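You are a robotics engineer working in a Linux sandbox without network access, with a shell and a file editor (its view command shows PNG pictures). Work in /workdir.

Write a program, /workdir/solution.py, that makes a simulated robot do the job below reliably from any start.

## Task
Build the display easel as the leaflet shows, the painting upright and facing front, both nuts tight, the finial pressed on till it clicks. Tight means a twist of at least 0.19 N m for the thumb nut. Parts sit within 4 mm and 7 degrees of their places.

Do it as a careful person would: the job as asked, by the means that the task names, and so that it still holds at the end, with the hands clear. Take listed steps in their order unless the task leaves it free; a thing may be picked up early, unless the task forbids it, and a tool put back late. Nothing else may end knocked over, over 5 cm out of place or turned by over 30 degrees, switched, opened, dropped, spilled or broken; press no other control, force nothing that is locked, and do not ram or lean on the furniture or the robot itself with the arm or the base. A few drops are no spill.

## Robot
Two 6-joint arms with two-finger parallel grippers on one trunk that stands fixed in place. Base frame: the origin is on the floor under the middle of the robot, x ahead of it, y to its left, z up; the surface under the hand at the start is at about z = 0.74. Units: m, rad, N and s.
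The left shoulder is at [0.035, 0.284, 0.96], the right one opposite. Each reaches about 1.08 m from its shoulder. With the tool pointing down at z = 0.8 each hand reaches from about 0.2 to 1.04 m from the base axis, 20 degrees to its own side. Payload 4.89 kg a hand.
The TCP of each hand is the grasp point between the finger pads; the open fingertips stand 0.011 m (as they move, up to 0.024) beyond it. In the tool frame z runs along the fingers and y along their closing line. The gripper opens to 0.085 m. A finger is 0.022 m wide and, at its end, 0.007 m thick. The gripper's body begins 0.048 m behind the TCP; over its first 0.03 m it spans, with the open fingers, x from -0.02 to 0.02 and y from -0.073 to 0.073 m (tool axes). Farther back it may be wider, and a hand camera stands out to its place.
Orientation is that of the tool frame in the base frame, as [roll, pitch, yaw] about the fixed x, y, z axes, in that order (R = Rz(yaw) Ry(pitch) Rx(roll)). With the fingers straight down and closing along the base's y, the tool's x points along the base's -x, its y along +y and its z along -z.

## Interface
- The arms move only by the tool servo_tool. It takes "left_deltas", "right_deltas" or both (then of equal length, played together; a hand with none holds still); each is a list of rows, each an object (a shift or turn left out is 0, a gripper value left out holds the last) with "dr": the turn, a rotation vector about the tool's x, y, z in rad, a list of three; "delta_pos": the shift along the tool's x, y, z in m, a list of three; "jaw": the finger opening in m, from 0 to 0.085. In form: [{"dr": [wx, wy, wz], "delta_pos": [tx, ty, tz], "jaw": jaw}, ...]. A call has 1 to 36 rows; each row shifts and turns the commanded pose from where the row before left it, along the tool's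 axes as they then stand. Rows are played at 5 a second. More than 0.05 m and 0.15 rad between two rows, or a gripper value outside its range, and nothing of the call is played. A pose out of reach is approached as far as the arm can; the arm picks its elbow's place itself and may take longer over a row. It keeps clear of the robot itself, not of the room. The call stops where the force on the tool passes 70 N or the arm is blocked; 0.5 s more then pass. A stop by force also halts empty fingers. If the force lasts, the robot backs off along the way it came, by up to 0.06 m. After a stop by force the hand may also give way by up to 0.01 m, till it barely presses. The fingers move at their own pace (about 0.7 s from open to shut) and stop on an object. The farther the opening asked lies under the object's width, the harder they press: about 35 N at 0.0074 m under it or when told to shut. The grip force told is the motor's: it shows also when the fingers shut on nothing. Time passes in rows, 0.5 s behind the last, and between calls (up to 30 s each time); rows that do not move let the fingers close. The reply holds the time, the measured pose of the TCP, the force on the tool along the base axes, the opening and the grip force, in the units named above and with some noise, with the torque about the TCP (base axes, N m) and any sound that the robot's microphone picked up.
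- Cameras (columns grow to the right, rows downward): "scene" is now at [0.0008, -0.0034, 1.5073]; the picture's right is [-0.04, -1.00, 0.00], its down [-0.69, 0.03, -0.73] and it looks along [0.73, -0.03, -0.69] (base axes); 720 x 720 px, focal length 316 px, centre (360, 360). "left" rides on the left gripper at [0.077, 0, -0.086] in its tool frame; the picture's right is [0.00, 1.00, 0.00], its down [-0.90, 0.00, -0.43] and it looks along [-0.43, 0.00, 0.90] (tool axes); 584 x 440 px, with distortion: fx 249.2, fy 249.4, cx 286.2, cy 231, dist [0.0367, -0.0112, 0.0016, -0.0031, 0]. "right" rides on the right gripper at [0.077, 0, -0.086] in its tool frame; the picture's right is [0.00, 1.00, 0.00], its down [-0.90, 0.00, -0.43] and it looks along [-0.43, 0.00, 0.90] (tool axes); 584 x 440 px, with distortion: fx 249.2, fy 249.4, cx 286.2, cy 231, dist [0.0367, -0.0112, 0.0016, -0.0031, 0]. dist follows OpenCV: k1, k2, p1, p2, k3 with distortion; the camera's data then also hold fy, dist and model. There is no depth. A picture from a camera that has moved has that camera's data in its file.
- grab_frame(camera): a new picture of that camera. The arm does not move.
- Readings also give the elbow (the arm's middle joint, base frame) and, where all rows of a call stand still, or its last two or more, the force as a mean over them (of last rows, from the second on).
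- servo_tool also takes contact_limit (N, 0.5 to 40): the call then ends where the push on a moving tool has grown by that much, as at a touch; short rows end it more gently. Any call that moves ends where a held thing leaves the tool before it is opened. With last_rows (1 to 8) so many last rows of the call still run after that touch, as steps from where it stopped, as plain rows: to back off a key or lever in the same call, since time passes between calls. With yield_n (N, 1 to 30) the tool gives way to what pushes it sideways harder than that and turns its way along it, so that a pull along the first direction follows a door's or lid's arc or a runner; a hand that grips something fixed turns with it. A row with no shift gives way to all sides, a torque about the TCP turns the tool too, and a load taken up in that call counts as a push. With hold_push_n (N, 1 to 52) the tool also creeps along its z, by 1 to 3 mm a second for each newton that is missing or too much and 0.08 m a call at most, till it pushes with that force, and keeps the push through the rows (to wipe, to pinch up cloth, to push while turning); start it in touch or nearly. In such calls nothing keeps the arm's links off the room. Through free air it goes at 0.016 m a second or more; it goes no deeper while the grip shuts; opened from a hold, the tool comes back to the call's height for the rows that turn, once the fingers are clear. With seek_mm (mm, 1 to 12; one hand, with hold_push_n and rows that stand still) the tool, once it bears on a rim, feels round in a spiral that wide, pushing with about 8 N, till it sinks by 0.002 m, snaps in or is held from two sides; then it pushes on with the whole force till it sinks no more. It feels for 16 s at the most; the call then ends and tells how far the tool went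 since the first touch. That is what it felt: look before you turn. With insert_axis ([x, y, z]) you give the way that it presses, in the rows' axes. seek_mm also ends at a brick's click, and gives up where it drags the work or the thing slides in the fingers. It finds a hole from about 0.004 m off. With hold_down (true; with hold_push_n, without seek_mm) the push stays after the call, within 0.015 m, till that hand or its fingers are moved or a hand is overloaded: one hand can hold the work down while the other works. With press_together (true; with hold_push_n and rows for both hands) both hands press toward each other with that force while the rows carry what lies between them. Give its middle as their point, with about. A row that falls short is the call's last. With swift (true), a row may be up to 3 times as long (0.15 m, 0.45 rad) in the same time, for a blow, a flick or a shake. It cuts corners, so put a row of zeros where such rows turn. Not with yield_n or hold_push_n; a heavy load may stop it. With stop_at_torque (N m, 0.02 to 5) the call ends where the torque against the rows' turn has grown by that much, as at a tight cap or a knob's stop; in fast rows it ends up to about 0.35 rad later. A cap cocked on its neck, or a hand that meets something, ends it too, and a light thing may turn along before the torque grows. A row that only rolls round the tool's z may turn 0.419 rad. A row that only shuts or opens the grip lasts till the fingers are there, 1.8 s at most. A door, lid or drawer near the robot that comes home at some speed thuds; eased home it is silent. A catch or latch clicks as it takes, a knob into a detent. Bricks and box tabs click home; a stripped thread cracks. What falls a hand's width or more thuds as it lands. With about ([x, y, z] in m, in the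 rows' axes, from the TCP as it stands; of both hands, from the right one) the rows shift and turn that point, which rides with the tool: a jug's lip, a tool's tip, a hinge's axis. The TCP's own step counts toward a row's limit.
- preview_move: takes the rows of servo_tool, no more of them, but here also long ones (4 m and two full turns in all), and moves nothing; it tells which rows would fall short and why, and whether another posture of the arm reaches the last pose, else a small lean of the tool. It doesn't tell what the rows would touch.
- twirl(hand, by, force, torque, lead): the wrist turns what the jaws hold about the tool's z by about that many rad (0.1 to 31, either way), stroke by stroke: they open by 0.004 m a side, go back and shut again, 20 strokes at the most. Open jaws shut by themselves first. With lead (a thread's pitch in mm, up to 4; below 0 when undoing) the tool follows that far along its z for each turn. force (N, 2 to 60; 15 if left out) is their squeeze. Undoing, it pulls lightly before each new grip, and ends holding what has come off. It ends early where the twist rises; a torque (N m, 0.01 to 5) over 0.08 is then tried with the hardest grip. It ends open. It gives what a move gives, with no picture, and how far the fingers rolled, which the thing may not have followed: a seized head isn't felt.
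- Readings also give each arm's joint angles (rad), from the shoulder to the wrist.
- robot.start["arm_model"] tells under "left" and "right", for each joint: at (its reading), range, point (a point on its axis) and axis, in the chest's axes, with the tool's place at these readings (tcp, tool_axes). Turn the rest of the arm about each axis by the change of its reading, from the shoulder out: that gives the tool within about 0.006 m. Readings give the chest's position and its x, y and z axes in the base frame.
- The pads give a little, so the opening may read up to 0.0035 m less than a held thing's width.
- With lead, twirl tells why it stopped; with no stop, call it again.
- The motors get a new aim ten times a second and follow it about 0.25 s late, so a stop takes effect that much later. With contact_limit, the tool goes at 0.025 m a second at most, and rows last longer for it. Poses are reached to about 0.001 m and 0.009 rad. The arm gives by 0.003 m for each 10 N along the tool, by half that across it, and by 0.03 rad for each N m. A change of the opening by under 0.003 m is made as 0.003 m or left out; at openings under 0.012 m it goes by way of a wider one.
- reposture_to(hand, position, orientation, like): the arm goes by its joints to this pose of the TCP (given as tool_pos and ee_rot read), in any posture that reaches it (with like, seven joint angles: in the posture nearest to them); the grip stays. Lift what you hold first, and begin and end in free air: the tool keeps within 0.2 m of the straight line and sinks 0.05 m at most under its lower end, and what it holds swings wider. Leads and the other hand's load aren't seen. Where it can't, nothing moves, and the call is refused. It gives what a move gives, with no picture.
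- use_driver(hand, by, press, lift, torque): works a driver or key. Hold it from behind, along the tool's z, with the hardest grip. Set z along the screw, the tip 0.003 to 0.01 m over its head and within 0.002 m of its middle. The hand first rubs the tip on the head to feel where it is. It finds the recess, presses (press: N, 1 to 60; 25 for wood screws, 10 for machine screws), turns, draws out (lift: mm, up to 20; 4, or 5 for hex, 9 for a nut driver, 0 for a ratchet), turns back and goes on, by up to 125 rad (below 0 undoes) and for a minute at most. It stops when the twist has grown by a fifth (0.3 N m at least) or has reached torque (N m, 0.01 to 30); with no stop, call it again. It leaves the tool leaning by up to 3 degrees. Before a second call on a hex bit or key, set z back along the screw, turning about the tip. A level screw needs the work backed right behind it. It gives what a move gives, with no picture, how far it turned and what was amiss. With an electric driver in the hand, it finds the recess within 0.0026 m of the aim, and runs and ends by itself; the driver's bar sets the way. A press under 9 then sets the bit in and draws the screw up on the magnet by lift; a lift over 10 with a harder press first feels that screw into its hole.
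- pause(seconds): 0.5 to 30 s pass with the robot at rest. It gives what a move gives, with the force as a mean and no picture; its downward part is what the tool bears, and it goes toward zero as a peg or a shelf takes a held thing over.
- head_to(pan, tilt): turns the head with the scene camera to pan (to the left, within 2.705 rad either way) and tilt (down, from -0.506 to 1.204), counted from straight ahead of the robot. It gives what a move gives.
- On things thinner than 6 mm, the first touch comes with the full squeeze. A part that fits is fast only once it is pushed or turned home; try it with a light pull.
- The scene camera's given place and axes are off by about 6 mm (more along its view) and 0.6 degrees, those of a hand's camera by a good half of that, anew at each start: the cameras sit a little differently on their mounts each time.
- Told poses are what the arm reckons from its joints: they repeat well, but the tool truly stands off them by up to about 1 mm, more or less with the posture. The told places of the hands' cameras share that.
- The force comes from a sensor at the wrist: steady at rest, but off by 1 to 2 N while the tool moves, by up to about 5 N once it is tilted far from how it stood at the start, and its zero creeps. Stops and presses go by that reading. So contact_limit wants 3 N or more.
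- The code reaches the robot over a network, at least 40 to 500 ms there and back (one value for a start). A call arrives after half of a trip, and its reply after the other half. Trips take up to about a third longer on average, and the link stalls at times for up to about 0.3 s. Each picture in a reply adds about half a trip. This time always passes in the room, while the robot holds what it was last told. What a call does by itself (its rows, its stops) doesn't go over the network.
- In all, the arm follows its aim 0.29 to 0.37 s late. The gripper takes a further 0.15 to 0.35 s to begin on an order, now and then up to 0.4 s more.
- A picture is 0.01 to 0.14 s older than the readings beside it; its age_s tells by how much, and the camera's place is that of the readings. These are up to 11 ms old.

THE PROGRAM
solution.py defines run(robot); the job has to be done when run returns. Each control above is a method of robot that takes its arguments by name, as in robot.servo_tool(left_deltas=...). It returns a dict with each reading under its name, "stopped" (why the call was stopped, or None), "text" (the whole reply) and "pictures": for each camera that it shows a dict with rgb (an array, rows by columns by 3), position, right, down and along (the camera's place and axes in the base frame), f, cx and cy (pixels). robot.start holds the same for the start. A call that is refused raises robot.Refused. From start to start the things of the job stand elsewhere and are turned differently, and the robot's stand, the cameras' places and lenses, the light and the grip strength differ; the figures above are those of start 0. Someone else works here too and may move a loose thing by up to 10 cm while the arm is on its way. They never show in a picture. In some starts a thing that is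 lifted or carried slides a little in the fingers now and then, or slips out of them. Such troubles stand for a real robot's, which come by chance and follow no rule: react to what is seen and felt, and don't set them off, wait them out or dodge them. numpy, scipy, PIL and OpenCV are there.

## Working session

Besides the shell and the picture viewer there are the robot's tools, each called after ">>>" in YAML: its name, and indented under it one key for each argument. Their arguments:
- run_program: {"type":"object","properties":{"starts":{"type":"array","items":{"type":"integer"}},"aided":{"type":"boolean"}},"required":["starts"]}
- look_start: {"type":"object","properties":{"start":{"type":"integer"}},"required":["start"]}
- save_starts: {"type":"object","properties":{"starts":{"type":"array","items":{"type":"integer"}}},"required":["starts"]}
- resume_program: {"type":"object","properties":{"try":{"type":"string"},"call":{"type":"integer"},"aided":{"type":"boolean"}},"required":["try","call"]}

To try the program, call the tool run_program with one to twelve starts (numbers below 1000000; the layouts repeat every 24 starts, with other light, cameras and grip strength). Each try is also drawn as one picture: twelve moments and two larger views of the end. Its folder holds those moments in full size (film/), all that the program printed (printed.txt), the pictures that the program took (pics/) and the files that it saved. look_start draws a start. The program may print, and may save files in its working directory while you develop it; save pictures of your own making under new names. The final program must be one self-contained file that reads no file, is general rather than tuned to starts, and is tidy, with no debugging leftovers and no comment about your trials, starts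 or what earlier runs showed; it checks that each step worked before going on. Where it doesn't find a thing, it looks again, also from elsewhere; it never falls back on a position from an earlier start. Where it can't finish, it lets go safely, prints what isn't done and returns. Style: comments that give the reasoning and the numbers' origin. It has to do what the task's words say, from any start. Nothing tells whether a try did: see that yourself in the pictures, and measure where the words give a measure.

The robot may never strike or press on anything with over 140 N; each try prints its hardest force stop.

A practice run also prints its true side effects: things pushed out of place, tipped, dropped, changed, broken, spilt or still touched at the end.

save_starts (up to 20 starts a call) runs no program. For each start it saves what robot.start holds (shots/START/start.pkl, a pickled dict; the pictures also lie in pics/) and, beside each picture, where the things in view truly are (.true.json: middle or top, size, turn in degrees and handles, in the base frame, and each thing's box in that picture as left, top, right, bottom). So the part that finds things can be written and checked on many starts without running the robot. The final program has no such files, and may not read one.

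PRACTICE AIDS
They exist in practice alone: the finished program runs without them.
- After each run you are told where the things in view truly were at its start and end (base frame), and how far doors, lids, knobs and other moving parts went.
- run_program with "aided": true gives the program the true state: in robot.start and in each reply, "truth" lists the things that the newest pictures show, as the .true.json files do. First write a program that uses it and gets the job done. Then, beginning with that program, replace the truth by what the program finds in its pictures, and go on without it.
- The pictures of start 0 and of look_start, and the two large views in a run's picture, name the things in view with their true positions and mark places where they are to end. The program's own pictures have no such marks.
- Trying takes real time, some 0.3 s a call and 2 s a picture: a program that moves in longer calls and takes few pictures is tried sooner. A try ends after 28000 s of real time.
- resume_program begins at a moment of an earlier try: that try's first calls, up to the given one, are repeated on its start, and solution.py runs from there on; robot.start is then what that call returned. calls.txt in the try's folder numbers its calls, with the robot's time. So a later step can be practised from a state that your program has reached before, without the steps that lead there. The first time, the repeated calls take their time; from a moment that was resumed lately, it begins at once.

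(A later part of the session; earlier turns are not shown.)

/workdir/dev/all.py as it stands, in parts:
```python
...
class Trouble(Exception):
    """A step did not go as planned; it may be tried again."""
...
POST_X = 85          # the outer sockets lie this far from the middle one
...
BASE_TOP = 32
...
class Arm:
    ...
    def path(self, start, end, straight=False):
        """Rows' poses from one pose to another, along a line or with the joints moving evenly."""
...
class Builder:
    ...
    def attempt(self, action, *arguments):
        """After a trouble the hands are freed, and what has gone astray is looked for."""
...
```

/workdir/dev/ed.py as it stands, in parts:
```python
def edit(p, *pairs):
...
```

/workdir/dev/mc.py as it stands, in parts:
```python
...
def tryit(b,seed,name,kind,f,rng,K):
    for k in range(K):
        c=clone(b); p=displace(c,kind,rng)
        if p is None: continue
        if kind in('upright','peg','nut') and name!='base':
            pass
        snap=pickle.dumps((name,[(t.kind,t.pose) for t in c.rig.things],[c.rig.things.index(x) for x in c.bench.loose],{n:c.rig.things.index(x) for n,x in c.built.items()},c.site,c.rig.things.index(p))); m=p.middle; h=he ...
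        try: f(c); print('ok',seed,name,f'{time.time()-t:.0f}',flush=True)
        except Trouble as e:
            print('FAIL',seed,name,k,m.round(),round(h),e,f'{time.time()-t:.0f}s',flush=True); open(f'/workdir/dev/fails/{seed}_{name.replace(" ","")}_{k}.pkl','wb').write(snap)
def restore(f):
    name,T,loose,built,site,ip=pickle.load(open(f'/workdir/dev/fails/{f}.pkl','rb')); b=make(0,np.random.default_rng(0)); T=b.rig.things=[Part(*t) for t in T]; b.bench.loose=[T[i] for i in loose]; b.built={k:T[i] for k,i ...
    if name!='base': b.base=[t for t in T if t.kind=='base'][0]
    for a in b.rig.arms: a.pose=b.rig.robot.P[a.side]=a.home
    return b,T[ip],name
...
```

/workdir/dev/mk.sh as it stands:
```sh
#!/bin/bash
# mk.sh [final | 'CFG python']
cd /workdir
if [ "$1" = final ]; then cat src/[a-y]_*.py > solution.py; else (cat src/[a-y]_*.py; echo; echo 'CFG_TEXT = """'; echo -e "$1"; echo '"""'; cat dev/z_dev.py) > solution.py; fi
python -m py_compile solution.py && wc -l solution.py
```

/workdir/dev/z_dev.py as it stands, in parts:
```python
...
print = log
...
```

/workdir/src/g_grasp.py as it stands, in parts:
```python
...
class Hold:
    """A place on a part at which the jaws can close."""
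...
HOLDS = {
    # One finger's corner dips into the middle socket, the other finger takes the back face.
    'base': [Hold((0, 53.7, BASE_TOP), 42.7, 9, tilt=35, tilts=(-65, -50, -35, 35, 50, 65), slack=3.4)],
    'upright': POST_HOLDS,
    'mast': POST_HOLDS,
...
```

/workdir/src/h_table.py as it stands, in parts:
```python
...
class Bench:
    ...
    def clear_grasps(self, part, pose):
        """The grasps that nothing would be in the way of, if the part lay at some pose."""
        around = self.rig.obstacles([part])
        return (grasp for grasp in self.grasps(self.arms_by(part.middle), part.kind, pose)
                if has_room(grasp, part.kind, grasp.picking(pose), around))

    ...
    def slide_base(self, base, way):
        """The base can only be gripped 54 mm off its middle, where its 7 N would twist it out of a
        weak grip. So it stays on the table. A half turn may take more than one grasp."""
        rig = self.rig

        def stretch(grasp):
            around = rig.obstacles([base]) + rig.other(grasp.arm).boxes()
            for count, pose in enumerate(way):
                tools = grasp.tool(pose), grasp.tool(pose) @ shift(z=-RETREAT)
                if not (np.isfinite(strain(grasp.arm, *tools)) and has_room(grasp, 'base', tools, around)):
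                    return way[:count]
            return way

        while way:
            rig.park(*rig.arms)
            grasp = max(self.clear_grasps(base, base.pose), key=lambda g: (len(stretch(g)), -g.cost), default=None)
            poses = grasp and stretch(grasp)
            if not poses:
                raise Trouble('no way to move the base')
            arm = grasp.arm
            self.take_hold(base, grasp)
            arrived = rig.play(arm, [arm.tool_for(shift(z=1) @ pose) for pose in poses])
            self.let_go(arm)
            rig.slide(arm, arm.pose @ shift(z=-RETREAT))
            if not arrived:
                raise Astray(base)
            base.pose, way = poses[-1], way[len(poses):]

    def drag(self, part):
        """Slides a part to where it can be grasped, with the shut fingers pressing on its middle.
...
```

```bash
cd /workdir; cat src/d_vision.py src/e_find.py
```

```text
# ------------------------------------------------------------------------------------------------
# Measuring: parts' edges are fitted to pictures
# ------------------------------------------------------------------------------------------------

class View:
    """A picture, the pose of its camera, and the robot's own boxes that may hide things in it."""

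    def __init__(self, camera, picture, mount, robot_boxes):
        self.camera, self.robot_boxes = camera, robot_boxes
        axes = Rotation.from_matrix(np.column_stack([picture[k] for k in ('right', 'down', 'along')]))
        self.pose = frame(axes.as_matrix(), 1000 * np.asarray(picture['position'])) @ mount
        self.focal = np.array([picture['f'], picture.get('fy', picture['f'])])
        self.centre = np.array([picture['cx'], picture['cy']])
        self.lens = picture.get('dist', np.zeros(5))
        self.rgb = cv2.GaussianBlur(np.asarray(picture['rgb'], np.float32), (0, 0), 0.6)
        self.size = np.array(self.rgb.shape[1::-1])

    @property
    def eye(self):
        return self.pose[:3, 3]

    def project(self, points):
        """Pixel places; points outside the lens's field are sent far off the picture."""
        local = apply(inv(self.pose), points)
        x, y = np.moveaxis(local[..., :2] / np.maximum(local[..., 2:], 1e-3), -1, 0)
        k1, k2, p1, p2, k3 = self.lens
        r2 = np.minimum(x * x + y * y, 3.0)
        scale = 1 + r2 * (k1 + r2 * (k2 + r2 * k3))
        bent = np.stack([x * scale + 2 * p1 * x * y + p2 * (r2 + 2 * x * x),
                         y * scale + 2 * p2 * x * y + p1 * (r2 + 2 * y * y)], -1)
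        return np.where(r2[..., None] < 3.0, bent * self.focal + self.centre, -1000)

    def covers(self, pixels, border=3):
        return ((pixels > border) & (pixels < self.size - 1 - border)).all(-1)

    def sample(self, pixels, image=None):
        pixels = np.asarray(pixels, np.float32)
        return cv2.remap(self.rgb if image is None else image, pixels[..., 0], pixels[..., 1],
                         cv2.INTER_LINEAR, borderMode=cv2.BORDER_REPLICATE)

    def edges_of(self, part, others):
        """Points and directions of those edges of the part that this picture should show."""
        points, ways = part.shape.seen_from(apply(inv(part.pose), self.eye))
        points, ways = apply(part.pose, points), ways @ part.pose[:3, :3].T
        keep = self.covers(self.project(points))
        points, ways = points[keep], ways[keep]
        near = boxes_of(other for other in others if other is not part)
        keep = ~(self.robot_boxes.hide(self.eye, points, grow=1.5) | near.hide(self.eye, points))
        keep &= norm(np.cross(ways, unit(points - self.eye)), axis=1) > 0.2     # not seen end on
        return points[keep], ways[keep]

    def clarity(self, part, others):
        """The share of a part's edges that the picture shows, weighted to be in full at 300 mm."""
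        return len(self.edges_of(part, others)[0]) / len(part.shape.samples) * 300 / norm(self.eye - part.middle)

    def filled(self, part):
        """The share of a part's place that shows wood, brass or red, and not the blue table."""
        points = apply(part.pose, part.shape.inside)
        pixels = self.project(points)
        seen = self.covers(pixels) & ~self.robot_boxes.hide(self.eye, points, grow=1.5)
        red, _, blue = self.sample(pixels[None])[0, seen].T
        return (red > 1.1 * blue).mean() if seen.any() else 0

    def edges_near(self, pixels, normals, reach):
        """The strongest colour steps along each normal: their offsets in pixels and their weights."""
        offsets = np.arange(-reach - 1.5, reach + 1.6, 0.5)
        sideways = np.stack([normals[:, 1], -normals[:, 0]], 1)
        line = pixels[:, None] + offsets[:, None] * normals[:, None]
        colour = np.mean([self.sample(line + s * sideways[:, None]) for s in (-1.2, 0, 1.2)], 0)
        step = norm(colour[:, 2:] - colour[:, :-2], axis=2)
        before, here, after = step[:, :-2], step[:, 1:-1], step[:, 2:]
        strength = np.where((here > before) & (here >= after), here, 0) / np.sqrt(4 * colour[:, 2:-2].mean(2) + 40)
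        places = offsets[2:-2] + 0.25 * (after - before) / np.maximum(2 * here - before - after, 1e-6)
        best = np.argsort(-strength, 1)[:, :5]
        strength = np.take_along_axis(strength, best, 1)
        # Grain and wood figure give steps of about 0.2, true edges of 1 and more.
        return np.take_along_axis(places, best, 1), strength ** 2 / (strength ** 2 + 0.6 ** 2)


class Freedom:
    """How far some parts or views may be off together: standard deviations of a shift along, and
    a turn about, the axes of a frame. Without a frame, each item moves in its own axes."""

    def __init__(self, items, spread, axes=None):
        self.items, self.spread, self.axes = list(items), np.array(spread, float), axes
        self.used = np.zeros(6)     # the correction made so far, in standard deviations

    def effect(self, item, points, pulls):
        """Pixels by which each edge point moves across its edge, per standard deviation."""
        axes = item.pose if self.axes is None else self.axes
        turning = np.radians(np.cross(points - axes[:3, 3], pulls))
        return np.c_[pulls @ axes[:3, :3], turning @ axes[:3, :3]] * self.spread

    def narrow(self, factor):
        self.spread, self.used = self.spread / factor, self.used * factor

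    def move(self, amount):
        self.used += amount
        for item in self.items:
            axes = item.pose if self.axes is None else self.axes
            item.pose = axes @ twist(amount * self.spread) @ inv(axes) @ item.pose


def lying(part, reach=4.0, propped=False):
    """The freedom of a loose part on the table. Pegs and the painting can tip a little on their
    stands, and a part that has fallen may be propped up on another by a finger's width."""
    height, tip, roll = (0.3, 0.7, 0) if part.kind in STANDS else (0, 0, 0)
    if propped:
        height, tip, roll = 1.5 * reach, *[min(12, 150 * reach / part.shape.radius)] * 2
    return Freedom([part], (reach, reach, height, tip, roll, reach), shift(*part.middle) @ rz(heading(part.pose[:, 0])))


class Fit:
    """Moves parts and views, within their freedoms, until the parts' edges lie on the pictures'.

    A random search over each freedom finds the right edges; least squares then settles on them.
    """

    PIXEL_NOISE = 0.7       # generous, since neighbouring samples of an edge err alike

    def __init__(self, views, parts, freedoms, others=(), search=True):
        self.views, self.parts, self.freedoms = views, parts, freedoms
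        self.others = [*parts, *(other for other in others if other not in parts)]
        self.random = np.random.default_rng(0)
        for reach in (20, 8) if search else (5,):
            self._gather(reach)
            step = np.zeros(6 * len(freedoms))
            for index in range(len(freedoms)) if search else ():
                self._search(step, slice(6 * index, 6 * index + 6), reach)
            self._settle(step, (1.5, 1.0) if search else (3.0, 2.0, 1.5, 1.0))
        self._gather(3)
        self._settle(np.zeros(6 * len(freedoms)), (1.0, 0.8, 0.8))

    def _gather(self, reach):
        found = [[np.zeros((0, columns)) for columns in (6 * len(self.freedoms), 3, 5, 5)]]
        self.owners = []
        for view, part in itertools.product(self.views, self.parts):
            points, ways = view.edges_of(part, self.others)
            if not len(points):
                continue
            pixels = view.project(points)
            normals = unit(view.project(points + 0.1 * ways) - pixels) @ [[0, 1], [-1, 0]]
            pulls = np.stack([((view.project(points + 0.1 * axis) - pixels) * normals).sum(1) * 10
                              for axis in np.eye(3)], 1)
            effects = np.hstack([freedom.effect(part, points, pulls) if part in freedom.items
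                                 else -freedom.effect(view, points, pulls) if view in freedom.items
                                 else np.zeros((len(points), 6)) for freedom in self.freedoms])
            found.append([effects, pulls, *view.edges_near(pixels, normals, reach)])
            self.owners += [part] * len(points)
        self.effects, self.pulls, self.places, self.weights = map(np.vstack, zip(*found))
        self.used = np.concatenate([freedom.used for freedom in self.freedoms])

    def _search(self, step, columns, reach):
        rows = np.flatnonzero(np.abs(self.effects[:, columns]).sum(1))
        rows = rows[::1 + len(rows) // 500]
        if not len(rows):
            return
        effects = self.effects[rows, columns]
        places = self.places[rows] - (self.effects[rows] @ step)[:, None]
        grid = np.arange(-reach, reach + 0.1, 0.25)
        best, scatter = np.zeros(6), np.eye(6) * (1.0 if reach > 10 else 0.3)
        for blur in (3.0, 2.0, 1.5, 1.0, 1.0) if reach > 10 else (1.5, 1.0, 1.0):
            table = (self.weights[rows, None] * np.exp(-0.5 * ((grid[:, None] - places[:, None]) / blur) ** 2)).max(2)
            tries = np.r_[[best], self.random.multivariate_normal(best, scatter, 800)]
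            cells = np.clip(np.rint((tries @ effects.T + reach) * 4), 0, len(grid) - 1).astype(int)
            scores = table[np.arange(len(rows)), cells].sum(1) / max(len(rows), 60)
            scores -= 0.004 * ((self.used[columns] + tries) ** 2).sum(1)
            leaders = tries[np.argsort(-scores)[:25]]
            best, scatter = leaders[0], np.cov(leaders.T) + 1e-4 * np.eye(6)
        step[columns] = best

    def _settle(self, step, blurs):
        rows = np.arange(len(self.places))
        for blur in np.repeat(blurs, 2):
            misses = self.places - (self.effects @ step)[:, None]
            support = self.weights * np.exp(-0.5 * (misses / blur) ** 2)
            chosen = support.argmax(1) if len(rows) else rows
            self.support = support[rows, chosen]
            weighted = self.effects.T * self.support / self.PIXEL_NOISE ** 2
            step = np.linalg.solve(weighted @ self.effects + np.eye(len(step)),
                                   weighted @ self.places[rows, chosen] - self.used)
        for freedom, amount in zip(self.freedoms, step.reshape(-1, 6)):
            freedom.move(amount)

    def agreement(self, part):
        """From 0 to 1: how well the pictures bear out the edges of the part that they should show.
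        The worst of the part's three axes counts, or a bar slid along itself would pass."""
        mine = np.array([owner is part for owner in self.owners], bool)
        support, shares = self.support[mine], (unit(self.pulls[mine]) @ part.pose[:3, :3]) ** 2
        overall = support.sum() / max(len(support), 15)
        return ((support @ shares + 3 * overall) / (shares.sum(0) + 3)).min()


# ------------------------------------------------------------------------------------------------
# Finding: pictures are laid onto the table's plane and searched for the parts' footprints
# ------------------------------------------------------------------------------------------------

CELL = 3.0
GRID_X, GRID_Y = np.meshgrid(np.arange(480, 1330, CELL), np.arange(-800, 801, CELL), indexing='ij')

# The ways a thing can lie on the table, the handiest first, and how it lies on its stand.
FLAT = [np.eye(4)]
POST_RESTS = [rx(-90), rx(-90) @ rz(90)]
FOUR_SIDES = [rx(angle) for angle in (0, 90, -90, 180)]
RESTS = {'upright': POST_RESTS, 'mast': POST_RESTS, 'peg': [rx(-3.3)], 'ledge': FOUR_SIDES, 'clamp': FOUR_SIDES,
         'rail': FOUR_SIDES[:2], 'nut': [rx(angle) for angle in (0, 90, 180)],
         'finial': [rx(angle) for angle in (0, 79, 135, 180)]}
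ON_STAND = {'peg': shift(z=3), 'painting': shift(z=6)}
COLOURS = {'peg': 'red', 'finial': 'red', 'painting': 'pale', 'leaflet edge': 'pale'}     # from above


def resting(kind, rest, x, y, yaw):
    """The pose of a thing that lies with its middle over (x, y)."""
    shape = SHAPES[kind]
    turned = rz(yaw) @ frame(rest[:3, :3]) @ shift(*-shape.middle)
    return shift(x, y, TABLE + rest[2, 3] - apply(turned, shape.hull)[:, 2].min()) @ turned


class TableMap:
    """What several pictures show of the table, as seen from straight above."""

    def __init__(self, views, tall=()):
        self.views, self.laid = views, {}
        self.tall = boxes_of(tall)
        self.colours = [self._colours(view) for view in views]
        tabletop = [np.where(weight > 0, 1 - colours[..., 0], 0) for colours, weight in self._lay(TABLE, self.colours)]
        self.bare = np.max(tabletop, 0) > 0.8       # some picture shows the bare table there
        wide = cv2.erode(self.bare.astype(np.uint8), np.ones((9, 9), np.uint8))
        self.on_table = cv2.fillConvexPoly(np.zeros_like(wide), cv2.convexHull(cv2.findNonZero(wide)), 1) > 0

    def _colours(self, view):
        """Warm, red and pale, each from 0 to 1, against the table's own colour in this picture."""
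        red, green, blue = np.moveaxis(np.log(view.rgb + 10), -1, 0)
        warmth, light = red - blue, np.minimum(red, blue)
        pixels = view.project(np.stack([GRID_X, GRID_Y, np.full_like(GRID_X, TABLE)], -1)[40:190:4, 80:-80:4])
        column, row = pixels[view.covers(pixels)].astype(int).T
        table_warmth = np.percentile(warmth[row, column], 25)
        table = warmth[row, column] < table_warmth + 0.1
        table_light = np.percentile(light[row, column][table], 80)
        return np.clip(np.stack([(warmth - table_warmth - 0.15) / 0.25, (red - green - 0.65) / 0.3,
                                 (light - table_light - 0.15) / 0.3], -1), 0, 1).astype(np.float32)

    def _lay(self, height, images):
        """An image of each view as it falls on a level plane, and its weight: near views count for more."""
        points = np.stack([GRID_X, GRID_Y, np.full_like(GRID_X, height)], -1)
        for view, image in zip(self.views, images):
            if (view, height) not in self.laid:
                pixels = view.project(points)
                seen = view.covers(pixels)
                seen[seen] = ~(view.robot_boxes + self.tall).hide(view.eye, points[seen], grow=3)
                self.laid[view, height] = pixels, seen * (norm(points - view.eye, axis=2) / 300) ** -3
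            pixels, weight = self.laid[view, height]
            yield view.sample(pixels, image), weight

    def _blend(self, height, images, feature=np.asarray):
        laid = [(feature(image), weight[..., None]) for image, weight in self._lay(8 * round(height / 8), images)]
        return sum(image * weight for image, weight in laid) / (sum(weight for _, weight in laid) + 1e-6)

    def by_colour(self, model, known):
        """The part's colour has to fill its footprint, but not a band round it. Blur makes things
        look about 2 mm larger on each side."""
        height = model.middle[2] + 3 if model.kind in ('peg', *ROUND_KINDS) else model.boxes.corners()[..., 2].max()
        warm, red, pale = np.moveaxis(self._blend(height, self.colours), -1, 0)
        layer = {'warm': warm * (1 - red), 'red': red, 'pale': pale}[COLOURS.get(model.kind, 'warm')]
        free = ~covered([part for part in known if part.kind != STANDS.get(model.kind)], margin=4)
        distance = footprint_distance(model)
        inner, band = distance <= 2, (distance > 3) & (distance < 9)
        template = coarse((inner / inner.sum() - band / band.sum()) * CELL ** 2)
        # Squaring damps the side faces, which only some of the pictures show.
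        return self._matches(model, (free * layer ** 2)[..., None], lambda yaw: turned(template, yaw), free)

    def by_outline(self, model, known):
        """For what has fallen on the base, where colour does not tell: the edges of the part's top
        fall on the same cells in all pictures."""
        height = model.boxes.corners()[..., 2].max()
        base = [part for part in known if part.kind == 'base']
        free = ~covered(known, margin=4) | covered(base, margin=-6)
        field = self._blend(height, [np.log(view.rgb + 10) for view in self.views], edge_field)
        footprint = coarse(footprint_distance(model) == 0)

        def template(yaw):
            outline = edge_field(turned(footprint, yaw))
            return outline / norm(outline, axis=2).sum()

        return self._matches(model, free[..., None] * field, template, covered(base, margin=model.shape.radius / 2))

    def _matches(self, model, layers, template, allowed):
        """Scores and poses at which a template fits some layers, best first."""
        spins = model.kind in ROUND_KINDS and abs(model.pose[2, 2]) > 0.9
        yaws = np.arange(0, 1 if spins else 360, 5 if model.shape.radius > 65 else 10)
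        layers = cv2.split(layers.astype(np.float32))
        scores = np.array([sum(cv2.filter2D(layer, -1, kernel) for layer, kernel in zip(layers, cv2.split(template(yaw))))
                           for yaw in yaws]) * (allowed & self.on_table)
        while True:
            turn, row, column = np.unravel_index(scores.argmax(), scores.shape)
            x, y, score = GRID_X[row, column], GRID_Y[row, column], scores[turn, row, column]
            if score < 0.2:
                return
            yield score, shift(x, y) @ rz(yaws[turn]) @ model.pose
            alike = np.abs((yaws - yaws[turn] + 180) % 360 - 180) < 50
            scores[alike[:, None, None] & (np.hypot(GRID_X - x, GRID_Y - y) < 20 + model.shape.radius / 2)] = 0

    def best_views(self, part, known):
        return sorted(self.views, key=lambda view: -view.clarity(part, known))[:3]

    def agreement(self, part, known, reach=1.0, propped=False):
        """Settles a part on the views that show it best. Little of it seen, or only from afar,
        could be anything, and counts for less."""
        views = self.best_views(part, known)
        fit = Fit(views, [part], [lying(part, reach, propped)], known)
        return fit.agreement(part) * min(1, 2 * sum(view.clarity(part, known) for view in views))

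    def possible(self, part, known):
        """Whether a part rests on something without sinking into it, and is red where it should be."""
        points = apply(part.pose, part.shape.inside)
        sunk = np.any([points[:, 2] < TABLE] + [other.shape.contains(apply(inv(other.pose), points)) for other in known], 0)
        afloat = min(part.boxes.corners()[..., 2].min() - TABLE, part.boxes.gap(boxes_of(known))) > 4
        view = self.best_views(part, known)[0]
        red = view.sample(view.project(points)[None], self.colours[self.views.index(view)])[..., 1].mean()
        return sunk.mean() < 0.1 and (part.kind in STANDS or not afloat) and (red > 0.4) == (COLOURS.get(part.kind) == 'red')

    def find(self, kind, known, fallen=False):
        """The most likely thing of a kind besides the known ones, or None. One that may have fallen
        is looked for on all its sides, and also propped up or on the base."""
        rests = RESTS.get(kind, FLAT)
        ways = [(self.by_colour, ON_STAND.get(kind, rests[0]), False)]
        if fallen:
            ways += [(method, shift(z=height) @ rest, propped) for rest in rests for method, height, propped in (
                (self.by_colour, 0, False), (self.by_colour, 7, True),
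                (self.by_outline, BASE_TOP, False), (self.by_outline, BASE_TOP / 2, True))]
        best, best_merit = None, 0
        for method, rest, propped in ways:
            for score, pose in itertools.islice(method(Part(kind, resting(kind, rest, 0, 0, 0)), known), 16):
                if score + 1.6 < best_merit:
                    break
                part = Part(kind, pose)
                for reach in (10, 3) if kind == 'base' else (4, 2)[:1 + propped]:      # its thick sides mislead
                    merit = score + 2 * self.agreement(part, known, reach, propped) - 0.2 * propped
                if merit > best_merit and self.possible(part, known):
                    best, best_merit = part, merit
        return best

    def find_leaflet(self, known):
        """The leaflet leans back from the long bright strip that its lower edge makes."""
        for _, pose in self.by_colour(Part('leaflet edge', shift(z=TABLE)), known):
            if pose[0, 1] > 0.7:        # it faces the robot
                return Part('leaflet', pose @ shift(y=-15))
        return None


def footprint_distance(model):
    """The distance from a part's footprint, in a square round it, mm by mm."""
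    count = int(CELL) * (2 * int(model.shape.radius / CELL) + 9)
    places = np.moveaxis(np.mgrid[:count, :count], 0, -1) - (count - 1) / 2
    heights = model.boxes.corners()[..., 2]
    outside = np.ones((count, count), np.uint8)
    for z, solid in itertools.product(np.linspace(heights.min(), heights.max(), 7)[1:-1], model.shape.solids):
        outside[solid.contains(apply(inv(model.pose), np.insert(places, 2, z, -1)))] = 0
    return cv2.distanceTransform(outside, cv2.DIST_L2, 3)


def coarse(image):
    return cv2.resize(image.astype(np.float32), None, fx=1 / CELL, fy=1 / CELL, interpolation=cv2.INTER_AREA)


def turned(image, yaw):
    middle = (len(image) - 1) / 2
    return cv2.warpAffine(image, cv2.getRotationMatrix2D((middle, middle), float(yaw), 1), image.shape)


def edge_field(image):
    """Edges as vectors of length 0 to 1. Their angles are doubled, so that it does not matter which side is lighter."""
    down, across = np.gradient(np.atleast_3d(image), axis=(0, 1))
    field = np.stack([down ** 2 - across ** 2, 2 * down * across], -1).mean(2)
    return field / (norm(field, axis=2, keepdims=True) + 0.05 ** 2)


def covered(parts, margin=0):
    """The cells of the grid that lie under some parts."""
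    mask = np.zeros(GRID_X.shape, np.uint8)
    for part in parts:
        for corners in Boxes(part.boxes.poses, part.boxes.halves + margin).corners():
            cells = (corners[:, 1::-1] - (GRID_Y[0, 0], GRID_X[0, 0])) / CELL
            cv2.fillConvexPoly(mask, cv2.convexHull(np.rint(cells).astype(np.int32)), 1)
    return mask > 0
```

```bash
cd /workdir; export OMP_NUM_THREADS=1 OPENBLAS_NUM_THREADS=1
cat > /tmp/e1.py <<'E'
import sys; sys.path.insert(0,'/workdir/dev')
from ed import edit
edit('/workdir/src/g_grasp.py',
("""    # One finger's corner dips into the middle socket, the other finger takes the back face.
    'base': [Hold((0, 53.7, BASE_TOP), 42.7, 9, tilt=35, tilts=(-65, -50, -35, 35, 50, 65), slack=3.4)],
""","""    # One finger's corner dips into a socket, the other finger takes the back face.
    'base': [Hold((x, 53.7, BASE_TOP), 42.7, 9, 90, 35, (-65, -50, -35, 35, 50, 65), 3.4, abs(x) / 10)
             for x in (0, -POST_X, POST_X)],
"""))
edit('/workdir/src/h_table.py',
("""            grasp = max(self.clear_grasps(base, base.pose), key=lambda g: (len(stretch(g)), -g.cost), default=None)
            poses = grasp and stretch(grasp)
            if not poses:
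                raise Trouble('no way to move the base')
""","""            grasp = max(self.clear_grasps(base, base.pose), key=merit, default=None)
            poses = grasp and stretch(grasp)
            if not poses:
                self.drag(base)
"""),
("""            return way

        while way:
""","""            return way

        def merit(grasp):
            return (len(stretch(grasp)) / len(way)) ** 0.25 - grasp.cost / 25

        while way:
"""))
E
python /tmp/e1.py; dev/mk.sh final; cd dev; cat > /tmp/t1.py <<'E'
import sys; sys.path.insert(0,'/workdir/dev')
from mc import *
for f in ('3_base_0','19_base_0'):
    b,p,name=restore(f); t=time.time()
    try: b.attempt(b.place_base); print(f,'ok',time.time()-t)
    except Trouble as e: print(f,'FAIL',e)
E
python /tmp/t1.py
```

```text
1978 solution.py
3_base_0 ok 2.1696038246154785
  dragged base [942. -60. 756.] [-60.   0.   0.]
Trouble: the base is not where it should be
19_base_0 ok 8.428271770477295
```

```bash
cd /workdir; export OMP_NUM_THREADS=1 OPENBLAS_NUM_THREADS=1
cat > /tmp/e1.py <<'E'
import sys; sys.path.insert(0,'/workdir/dev')
from ed import edit
edit('/workdir/src/g_grasp.py',
("""    'base': [Hold((x, 53.7, BASE_TOP), 42.7, 9, 90, 35, (-65, -50, -35, 35, 50, 65), 3.4, abs(x) / 10)
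             for x in (0, -POST_X, POST_X)],
""","""    'base': [Hold((x, 53.7, BASE_TOP), 42.7, 9, tilt=35, tilts=(-65, -50, -35, 35, 50, 65), slack=3.4, cost=cost)
             for x, cost in ((0, 0), (-POST_X, 8), (POST_X, 8))],
"""))
edit('/workdir/src/h_table.py',
("""            return (len(stretch(grasp)) / len(way)) ** 0.25 - grasp.cost / 25
""","""            count = len(stretch(grasp))
            return count > 0, -grasp.hold.cost, count, -grasp.cost
"""))
E
python /tmp/e1.py; dev/mk.sh final; cd dev; python /tmp/t1.py; (timeout 500 python mock.py 0 1 2 3 4 5 > /tmp/m1.txt 2>&1 &) ; timeout 500 python mock.py 22 23 14 21 18 | cut -c1-200; cut -c1-200 /tmp/m1.txt; cd ..; dev/mk.sh "ATTEMPTS=6"
```

```text
1979 solution.py
3_base_0 ok 2.31046986579895
  dragged base [942. -60. 756.] [-60.   0.   0.]
Trouble: the base is not where it should be
19_base_0 ok 8.984098196029663
22 [710.  20.] upr*:l0,0,-12 upr*:l0,2,-12 bas*:l0,-1,35 upr:l0,0,-12 mas:l2,6,0 upr:l0,0,-12 peg:r0,28,30 peg:r0,28,30 led:r1,-79,0 pai:r1,-250,0,l8 cla:r0,19,10 rai:r1,-95,0 nut:l0,-12,0 nut:l6,-1,0
23 [710.  20.] upr*:l0,23,-6 led*:r1,-79,0 bas*:r0,0,35 upr:l0,-11,-12 mas:l0,-4,-12 upr:l0,0,-12 peg:r0,8,30 peg:r0,8,30 led:r1,90,0 pai:r0,-120,0,l22 cla:r0,-20,10 rai:r1,-93,0 nut:l0,16,0 nut:l0,-4
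14 [720.  60.] cla*:l0,38,10 bas*:l0,7,35 upr:l0,15,-12 mas:l0,2,-12 upr:l0,-4,-6 peg:r0,0,30 peg:r0,0,30 led:r1,-10,0 pai:r1,-263,0,l8 cla:r0,0,15 rai:r0,-56,0 nut:l0,6,0 nut:l4,56,0 fin:l0,5,20 sim 
21 [720.  40.] cla*:l0,-137,10 bas*:r0,0,35 mas:l0,12,6 upr:l0,-2,-12 mas:l0,0,-12 upr:l0,-1,-6 peg:r0,30,30 peg:r0,30,30 led:r1,-256,0 pai:r1,-264,0,l22 cla:r0,0,10 rai:r0,58,0 nut:l0,15,0 nut:l6,22,
18 [710.  20.] bas*:l0,-88,35 bas*:r0,75,35 upr:l0,-3,6 cla:r0,-183,-35 upr:l0,-12,-12 mas:l0,-1,-12 upr:l0,0,-12 peg:r0,22,30 peg:r0,22,30 led:r1,-71,0 pai:r1,-245,0,l8 cla:r0,0,10 rai:r1,-88,0 nut:l
0 [720. -20.] bas*:l0,13,35 upr:l0,4,-12 mas:l0,-1,-6 upr:l0,19,-12 peg:r0,0,30 peg:r0,0,30 led:r1,82,0 pai:r1,-263,0,l8 cla:r0,5,10 rai:r1,-89,0 nut:l6,0,0 nut:l6,-4,0 fin:l3,8,20 sim 664 cpu 28
1 [710.  20.] bas*:l0,-30,35 upr:l0,1,6 cla:l2,-9,40 upr:l0,0,-12 mas:l0,-11,-12 upr:l0,5,0 upr:l0,0,-12 peg:r0,-32,30 peg:r0,-32,30 led:r1,-269,0 pai:r0,-111,0,l15 cla:r2,90,40 rai:r1,-84,0 nut:l0,28
2 [690. -10.] rai*:r0,88,0 bas*:r0,-25,35 upr:l0,11,12 upr:l0,1,-6 mas:l0,-1,-12 upr:r0,0,-12 (10,-0,120) (-10,-10,60) peg:r0,-19,30 peg:r0,-19,30 led:r1,-121,0 pai:r0,-64,0,l8 cla:r0,31,10 rai:r1,-90
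3 [700.   0.] bas*:r0,60,35 upr:l0,-3,0 upr:l0,-7,6 mas:l0,5,0 upr:l0,0,-12 mas:l0,-30,-12 upr:l0,-30,-12 peg:r0,10,30 peg:r0,10,30 led:r1,-266,0 pai:r1,-263,0,l8 cla:r0,-210,10 rai:r1,-81,0 nut:l0,2,
4 [710.  20.] upr*:l0,-8,-12 bas*:l0,20,35 upr:l0,0,-12 mas:l2,2,-12 upr:l0,2,-6 peg:r0,-38,30 peg:r0,-38,30 led:r1,-91,0 pai:r1,-260,0,l8 cla:r0,-21,10 rai:r1,-91,0 nut:l0,9,0 nut:l6,9,0 fin:l0,-4,10
2137 solution.py
```

>>> run_program:
  starts: [46,47,52,66,69,50,51,49]
  aided: false

```text
start 46: the program ran to its end; ended at 1471 s after 700 calls; force stops 0; side effects: none; picture: runs/030_start46/film.png
truly, at the start (base frame, m): easel base middle [0.918, -0.082, 0.756], turned -1.0 degrees; easel upright middle [0.759, 0.089, 0.747], turned -90.0 degrees; easel upright middle [0.75, 0.046, 0.747], turned -88.0 degrees; easel mast middle [0.888, 0.192, 0.747], turned -84.0 degrees; ledge peg middle [0.885, -0.312, 0.751], turned -62.0 degrees; ledge peg middle [0.907, -0.355, 0.751], turned -62.0 degrees; easel ledge middle [0.686, -0.27, 0.751], turned 101.0 degrees; lighthouse painting middle [1.01, -0.403, 0.797], turned -70.0 degrees; canvas clamp middle [0.956, -0.233, 0.752], turned -71.0 degrees; easel top rail middle [0.801, -0.409, 0.746], turned -95.0 degrees; thumb nut middle [0.731, 0.306, 0.747], turned -132.0 degrees; thumb nut middle [0.803, 0.274, 0.747], turned -76.0 degrees; mast finial middle [0.861, 0.325, 0.754], turned -40.0 degrees; peg rest middle [0.892, -0.336, 0.745], turned -62.0 degrees
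truly, at the end (base frame, m): easel base middle [0.712, 0.02, 0.756], turned -89.0 degrees; easel upright middle [0.735, 0.105, 0.858], turned -89.0 degrees; easel upright middle [0.738, -0.065, 0.858], turned -90.0 degrees; easel mast middle [0.736, 0.02, 0.867], turned -89.0 degrees; ledge peg middle [0.712, -0.065, 0.798], turned -90.0 degrees; ledge peg middle [0.71, 0.104, 0.798], turned -88.0 degrees; easel ledge middle [0.723, 0.02, 0.815], turned -89.0 degrees; lighthouse painting middle [0.714, 0.018, 0.865], turned -89.0 degrees; canvas clamp middle [0.725, 0.02, 0.92], turned -89.0 degrees; easel top rail middle [0.735, 0.019, 0.951], turned 91.0 degrees; thumb nut middle [0.734, 0.105, 0.964], turned -68.0 degrees; thumb nut middle [0.738, -0.065, 0.964], turned -21.0 degrees; mast finial middle [0.735, 0.02, 0.99], turned -129.0 degrees; peg rest middle [0.892, -0.335, 0.745], turned -62.0 degrees
[55] Trouble: the base is not where it should be
[700] end t=1470 cpu=176

start 47: the program ran to its end; ended at 1526 s after 724 calls; force stops 0; side effects: none; picture: runs/030_start47/film.png
truly, at the start (base frame, m): easel base middle [0.899, -0.059, 0.756], turned -180.0 degrees; easel upright middle [0.856, 0.107, 0.747], turned -67.0 degrees; easel upright middle [0.803, 0.215, 0.747], turned -101.0 degrees; easel mast middle [0.756, 0.304, 0.747], turned -94.0 degrees; ledge peg middle [0.932, -0.343, 0.751], turned -82.0 degrees; ledge peg middle [0.939, -0.391, 0.751], turned -82.0 degrees; easel ledge middle [0.679, -0.172, 0.751], turned 101.0 degrees; lighthouse painting middle [1.083, -0.245, 0.797], turned -120.0 degrees; canvas clamp middle [0.939, -0.23, 0.752], turned -110.0 degrees; easel top rail middle [0.776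, -0.348, 0.746], turned 87.0 degrees; thumb nut middle [0.636, 0.366, 0.747], turned 75.0 degrees; thumb nut middle [0.755, 0.355, 0.747], turned -104.0 degrees; mast finial middle [0.97, 0.317, 0.754], turned -108.0 degrees
truly, at the end (base frame, m): easel base middle [0.711, 0.022, 0.756], turned -91.0 degrees; easel upright middle [0.733, -0.064, 0.858], turned -92.0 degrees; easel upright middle [0.737, 0.106, 0.858], turned -91.0 degrees; easel mast middle [0.734, 0.021, 0.867], turned -91.0 degrees; ledge peg middle [0.707, -0.063, 0.798], turned -93.0 degrees; ledge peg middle [0.711, 0.105, 0.798], turned -90.0 degrees; easel ledge middle [0.721, 0.021, 0.815], turned -91.0 degrees; lighthouse painting middle [0.713, 0.019, 0.865], turned -91.0 degrees; canvas clamp middle [0.724, 0.021, 0.92], turned -91.0 degrees; easel top rail middle [0.734, 0.02, 0.951], turned -91.0 degrees; thumb nut middle [0.736, 0.106, 0.964], turned 130.0 degrees; thumb nut middle [0.733, -0.064, 0.964], turned -60.0 degrees; mast finial middle [0.733, 0.021, 0.99], turned 160.0 degrees
[724] end t=1526 cpu=133

start 52: the program ran to its end; ended at 2510 s after 649 calls; force stops 0; side effects: none; picture: runs/030_start52/film.png
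truly, at the start (base frame, m): easel base middle [0.808, -0.054, 0.756], turned 20.0 degrees; easel upright middle [0.777, 0.099, 0.747], turned -98.0 degrees; easel upright middle [0.862, 0.209, 0.747], turned -88.0 degrees; easel mast middle [0.835, 0.264, 0.747], turned -88.0 degrees; ledge peg middle [0.893, -0.364, 0.751], turned -128.0 degrees; ledge peg middle [0.864, -0.402, 0.751], turned -128.0 degrees; easel ledge middle [0.706, -0.464, 0.751], turned 89.0 degrees; lighthouse painting middle [0.968, -0.265, 0.797], turned -80.0 degrees; canvas clamp middle [0.703, -0.28, 0.752], turned -111.0 degrees; easel top rail middle [0.775, -0.334, 0.746], turned -91.0 degrees; thumb nut middle [0.79, 0.356, 0.747], turned -141.0 degrees; thumb nut middle [0.855, 0.308, 0.747], turned -96.0 degrees; mast finial middle [0.973, 0.345, 0.754], turned -124.0 degrees; peg rest middle [0.874, -0.38, 0.745], turned -128.0 degrees
truly, at the end (base frame, m): easel base middle [0.71, 0.019, 0.756], turned -88.0 degrees; easel upright middle [0.731, 0.105, 0.858], turned -88.0 degrees; easel upright middle [0.738, -0.065, 0.858], turned -88.0 degrees; easel mast middle [0.733, 0.021, 0.867], turned -88.0 degrees; ledge peg middle [0.707, 0.104, 0.798], turned -88.0 degrees; ledge peg middle [0.713, -0.066, 0.798], turned -89.0 degrees; easel ledge middle [0.721, 0.021, 0.815], turned -88.0 degrees; lighthouse painting middle [0.712, 0.019, 0.865], turned -88.0 degrees; canvas clamp middle [0.168, 0.044, 0.071], turned 71.0 degrees; easel top rail middle [0.775, -0.334, 0.746], turned -91.0 degrees; thumb nut middle [0.79, 0.356, 0.747], turned -141.0 degrees; thumb nut middle [0.855, 0.308, 0.747], turned -96.0 degrees; mast finial middle [0.973, 0.345, 0.754], turned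 -124.0 degrees; peg rest middle [0.874, -0.38, 0.745], turned -128.0 degrees
[388] Trouble: the clamp is not where it should be
[436] Trouble: the clamp is nowhere to be seen
[488] Trouble: the clamp is nowhere to be seen
[540] Trouble: the clamp is nowhere to be seen
[597] Trouble: the clamp is nowhere to be seen
[649] Trouble: the clamp is nowhere to be seen
[649] Not done: clamp, rail, left nut, right nut, finial
[649] end t=2510 cpu=3168

start 66: the program ran to its end; ended at 1656 s after 688 calls; force stops 0; side effects: none; picture: runs/030_start66/film.png
truly, at the start (base frame, m): easel base middle [0.843, -0.003, 0.756], turned 92.0 degrees; easel upright middle [0.911, 0.164, 0.747], turned -93.0 degrees; easel upright middle [0.774, 0.228, 0.747], turned -102.0 degrees; easel mast middle [0.854, 0.298, 0.747], turned -91.0 degrees; ledge peg middle [0.88, -0.235, 0.751], turned -68.0 degrees; ledge peg middle [0.898, -0.279, 0.751], turned -68.0 degrees; easel ledge middle [0.687, -0.338, 0.751], turned 109.0 degrees; lighthouse painting middle [1.004, -0.28, 0.797], turned -65.0 degrees; canvas clamp middle [0.971, 0.0, 0.752], turned 87.0 degrees; easel top rail middle [0.804, -0.334, 0.746], turned -88.0 degrees; thumb nut middle [0.676, 0.298, 0.747], turned -87.0 degrees; thumb nut middle [0.764, 0.376, 0.747], turned 164.0 degrees; mast finial middle [0.949, 0.241, 0.754], turned 102.0 degrees; peg rest middle [0.885, -0.259, 0.745], turned -68.0 degrees; canvas holder middle [1.004, -0.28, 0.752], turned -65.0 degrees
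truly, at the end (base frame, m): easel base middle [0.711, 0.021, 0.756], turned -91.0 degrees; easel upright middle [0.735, -0.064, 0.858], turned -91.0 degrees; easel upright middle [0.737, 0.106, 0.858], turned -91.0 degrees; easel mast middle [0.735, 0.021, 0.867], turned -91.0 degrees; ledge peg middle [0.709, -0.064, 0.798], turned -91.0 degrees; ledge peg middle [0.711, 0.106, 0.798], turned -88.0 degrees; easel ledge middle [0.722, 0.021, 0.815], turned -91.0 degrees; lighthouse painting middle [0.713, 0.022, 0.865], turned -91.0 degrees; canvas clamp middle [0.724, 0.021, 0.92], turned -91.0 degrees; easel top rail middle [0.735, 0.02, 0.951], turned 89.0 degrees; thumb nut middle [0.735, -0.064, 0.964], turned -32.0 degrees; thumb nut middle [0.736, 0.106, 0.964], turned -147.0 degrees; mast finial middle [0.734, 0.021, 0.99], turned 12.0 degrees; peg rest middle [0.884, -0.256, 0.745], turned -69.0 degrees
[688] end t=1655 cpu=130

start 69: the program ran to its end; ended at 1329 s after 574 calls; force stops 0; side effects: none; picture: runs/030_start69/film.png
truly, at the start (base frame, m): easel base middle [0.888, 0.076, 0.756], turned 180.0 degrees; easel upright middle [0.852, 0.195, 0.747], turned -91.0 degrees; easel upright middle [0.853, 0.245, 0.747], turned -92.0 degrees; easel mast middle [0.937, 0.311, 0.747], turned -78.0 degrees; ledge peg middle [0.871, -0.332, 0.751], turned -60.0 degrees; ledge peg middle [0.895, -0.374, 0.751], turned -60.0 degrees; easel ledge middle [0.724, -0.213, 0.751], turned -76.0 degrees; lighthouse painting middle [1.06, -0.285, 0.797], turned -84.0 degrees; canvas clamp middle [0.705, 0.028, 0.752], turned 133.0 degrees; easel top rail middle [0.879, -0.175, 0.746], turned -122.0 degrees; thumb nut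 middle [0.702, 0.368, 0.747], turned -23.0 degrees; thumb nut middle [0.882, 0.41, 0.747], turned 165.0 degrees; mast finial middle [0.942, 0.403, 0.754], turned -15.0 degrees; peg rest middle [0.879, -0.356, 0.745], turned -60.0 degrees
truly, at the end (base frame, m): easel base middle [0.741, 0.04, 0.756], turned -92.0 degrees; easel upright middle [0.762, -0.046, 0.858], turned -92.0 degrees; easel upright middle [0.768, 0.124, 0.858], turned -92.0 degrees; easel mast middle [0.764, 0.039, 0.867], turned -92.0 degrees; ledge peg middle [0.738, -0.046, 0.798], turned -93.0 degrees; ledge peg middle [0.743, 0.124, 0.798], turned -91.0 degrees; easel ledge middle [0.752, 0.04, 0.815], turned -92.0 degrees; lighthouse painting middle [0.742, 0.039, 0.865], turned -92.0 degrees; canvas clamp middle [0.753, 0.039, 0.92], turned -92.0 degrees; easel top rail middle [0.763, 0.039, 0.951], turned -92.0 degrees; thumb nut middle [0.766, 0.125, 0.964], turned 43.0 degrees; thumb nut middle [0.849, 0.315, 0.747], turned 127.0 degrees; mast finial middle [0.942, 0.403, 0.754], turned -15.0 degrees; peg rest middle [0.879, -0.355, 0.745], turned -60.0 degrees
[22] Trouble: the clamp is not where it should be
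[502] Trouble: the nut is not where it should be
[574] Trouble: no way to move the nut
[574] Trouble: no way to move the nut
[574] Trouble: no way to move the nut
[574] Trouble: no way to move the nut
[574] Trouble: no way to move the nut
[574] Trouble: no way to move the nut
[574] Not done: right nut, finial
[574] end t=1329 cpu=701

start 50: the program ran to its end; ended at 1574 s after 747 calls; force stops 0; side effects: none; picture: runs/030_start50/film.png
truly, at the start (base frame, m): easel base middle [0.907, -0.096, 0.756], turned -25.0 degrees; easel upright middle [0.911, 0.086, 0.747], turned -79.0 degrees; easel upright middle [0.855, 0.149, 0.747], turned -89.0 degrees; easel mast middle [0.78, 0.206, 0.747], turned -91.0 degrees; ledge peg middle [0.969, -0.446, 0.751], turned -109.0 degrees; ledge peg middle [0.953, -0.492, 0.751], turned -109.0 degrees; easel ledge middle [0.732, -0.558, 0.751], turned 59.0 degrees; lighthouse painting middle [0.974, -0.331, 0.797], turned -64.0 degrees; canvas clamp middle [0.8, -0.3, 0.752], turned -59.0 degrees; easel top rail middle [0.718, -0.141, 0.746], turned 88.0 degrees; thumb nut middle [0.8, 0.258, 0.747], turned -85.0 degrees; thumb nut middle [0.807, 0.324, 0.747], turned -99.0 degrees; mast finial middle [0.897, 0.316, 0.754], turned 163.0 degrees
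truly, at the end (base frame, m): easel base middle [0.69, -0.013, 0.756], turned -87.0 degrees; easel upright middle [0.72, -0.096, 0.858], turned -87.0 degrees; easel upright middle [0.709, 0.073, 0.858], turned -87.0 degrees; easel mast middle [0.714, -0.012, 0.867], turned -87.0 degrees; ledge peg middle [0.694, -0.097, 0.798], turned -88.0 degrees; easel ledge middle [0.701, -0.013, 0.815], turned -87.0 degrees; lighthouse painting middle [0.692, -0.014, 0.865], turned -87.0 degrees; canvas clamp middle [0.703, -0.013, 0.92], turned -87.0 degrees; easel top rail middle [0.714, -0.012, 0.951], turned 94.0 degrees; thumb nut middle [0.72, -0.096, 0.964], turned -33.0 degrees; thumb nut middle [0.709, 0.073, 0.964], turned -42.0 degrees; mast finial middle [0.713, -0.012, 0.99], turned 76.0 degrees
[43] Trouble: the base is not where it should be
[747] end t=1574 cpu=160

start 51: the program ran to its end; ended at 1482 s after 649 calls; force stops 0; side effects: none; picture: runs/030_start51/film.png
truly, at the start (base frame, m): easel base middle [0.888, -0.032, 0.756], turned -120.0 degrees; easel upright middle [0.886, 0.146, 0.747], turned -93.0 degrees; easel upright middle [0.913, 0.204, 0.747], turned -97.0 degrees; easel mast middle [0.919, 0.268, 0.747], turned -85.0 degrees; ledge peg middle [0.901, -0.306, 0.751], turned -80.0 degrees; ledge peg middle [0.91, -0.353, 0.751], turned -80.0 degrees; easel ledge middle [0.711, -0.317, 0.751], turned -86.0 degrees; lighthouse painting middle [1.003, -0.29, 0.797], turned -83.0 degrees; canvas clamp middle [0.881, -0.505, 0.752], turned 60.0 degrees; easel top rail middle [0.816, -0.302, 0.746], turned -81.0 degrees; thumb nut middle [0.8, 0.322, 0.747], turned 3.0 degrees; thumb nut middle [0.835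, 0.369, 0.747], turned 122.0 degrees; mast finial middle [0.971, 0.395, 0.754], turned 70.0 degrees; peg rest middle [0.901, -0.331, 0.745], turned -80.0 degrees; canvas holder middle [1.003, -0.29, 0.752], turned -83.0 degrees
truly, at the end (base frame, m): easel base middle [0.742, 0.001, 0.756], turned -91.0 degrees; easel upright middle [0.767, 0.085, 0.858], turned -91.0 degrees; easel upright middle [0.765, -0.085, 0.858], turned -92.0 degrees; easel mast middle [0.766, 0.0, 0.867], turned -91.0 degrees; ledge peg middle [0.74, -0.084, 0.798], turned -92.0 degrees; ledge peg middle [0.743, 0.086, 0.798], turned -91.0 degrees; easel ledge middle [0.753, 0.0, 0.815], turned -91.0 degrees; lighthouse painting middle [0.744, 0.001, 0.865], turned -91.0 degrees; canvas clamp middle [0.755, 0.0, 0.92], turned -91.0 degrees; easel top rail middle [0.765, -0.001, 0.951], turned 89.0 degrees; thumb nut middle [0.764, -0.085, 0.964], turned 51.0 degrees; thumb nut middle [0.767, 0.085, 0.964], turned -177.0 degrees; mast finial middle [0.764, 0.0, 0.99], turned -24.0 degrees; peg rest middle [0.901, -0.33, 0.745], turned -80.0 degrees
[649] end t=1482 cpu=184

start 49: the program ran to its end; ended at 1510 s after 745 calls; force stops 0; side effects: none; picture: runs/030_start49/film.png
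truly, at the start (base frame, m): easel base middle [0.837, 0.07, 0.756], turned -30.0 degrees; easel upright middle [0.897, 0.245, 0.747], turned -85.0 degrees; easel upright middle [0.937, 0.295, 0.747], turned -89.0 degrees; easel mast middle [0.863, 0.363, 0.747], turned -101.0 degrees; ledge peg middle [0.961, -0.307, 0.751], turned -122.0 degrees; ledge peg middle [0.935, -0.348, 0.751], turned -122.0 degrees; easel ledge middle [0.756, -0.287, 0.751], turned -89.0 degrees; lighthouse painting middle [1.027, -0.19, 0.797], turned -111.0 degrees; canvas clamp middle [1.03, 0.012, 0.752], turned -9.0 degrees; easel top rail middle [0.853, -0.356, 0.746], turned -84.0 degrees; thumb nut middle [0.731, 0.469, 0.747], turned 148.0 degrees; thumb nut middle [0.809, 0.436, 0.747], turned -61.0 degrees; mast finial middle [0.947, 0.447, 0.754], turned -55.0 degrees
truly, at the end (base frame, m): easel base middle [0.741, 0.009, 0.756], turned -90.0 degrees; easel upright middle [0.766, -0.075, 0.858], turned -90.0 degrees; easel upright middle [0.765, 0.095, 0.858], turned -90.0 degrees; easel mast middle [0.765, 0.009, 0.867], turned -90.0 degrees; ledge peg middle [0.739, 0.094, 0.798], turned -89.0 degrees; ledge peg middle [0.74, -0.075, 0.798], turned -91.0 degrees; easel ledge middle [0.752, 0.009, 0.815], turned -90.0 degrees; lighthouse painting middle [0.743, 0.007, 0.865], turned -90.0 degrees; canvas clamp middle [0.754, 0.009, 0.92], turned -90.0 degrees; easel top rail middle [0.764, 0.009, 0.951], turned 90.0 degrees; thumb nut middle [0.764, 0.095, 0.964], turned -150.0 degrees; thumb nut middle [0.766, -0.075, 0.964], turned -14.0 degrees; mast finial middle [0.763, 0.009, 0.99], turned -149.0 degrees
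[42] Trouble: the upright is not where it should be
[745] end t=1510 cpu=168
```

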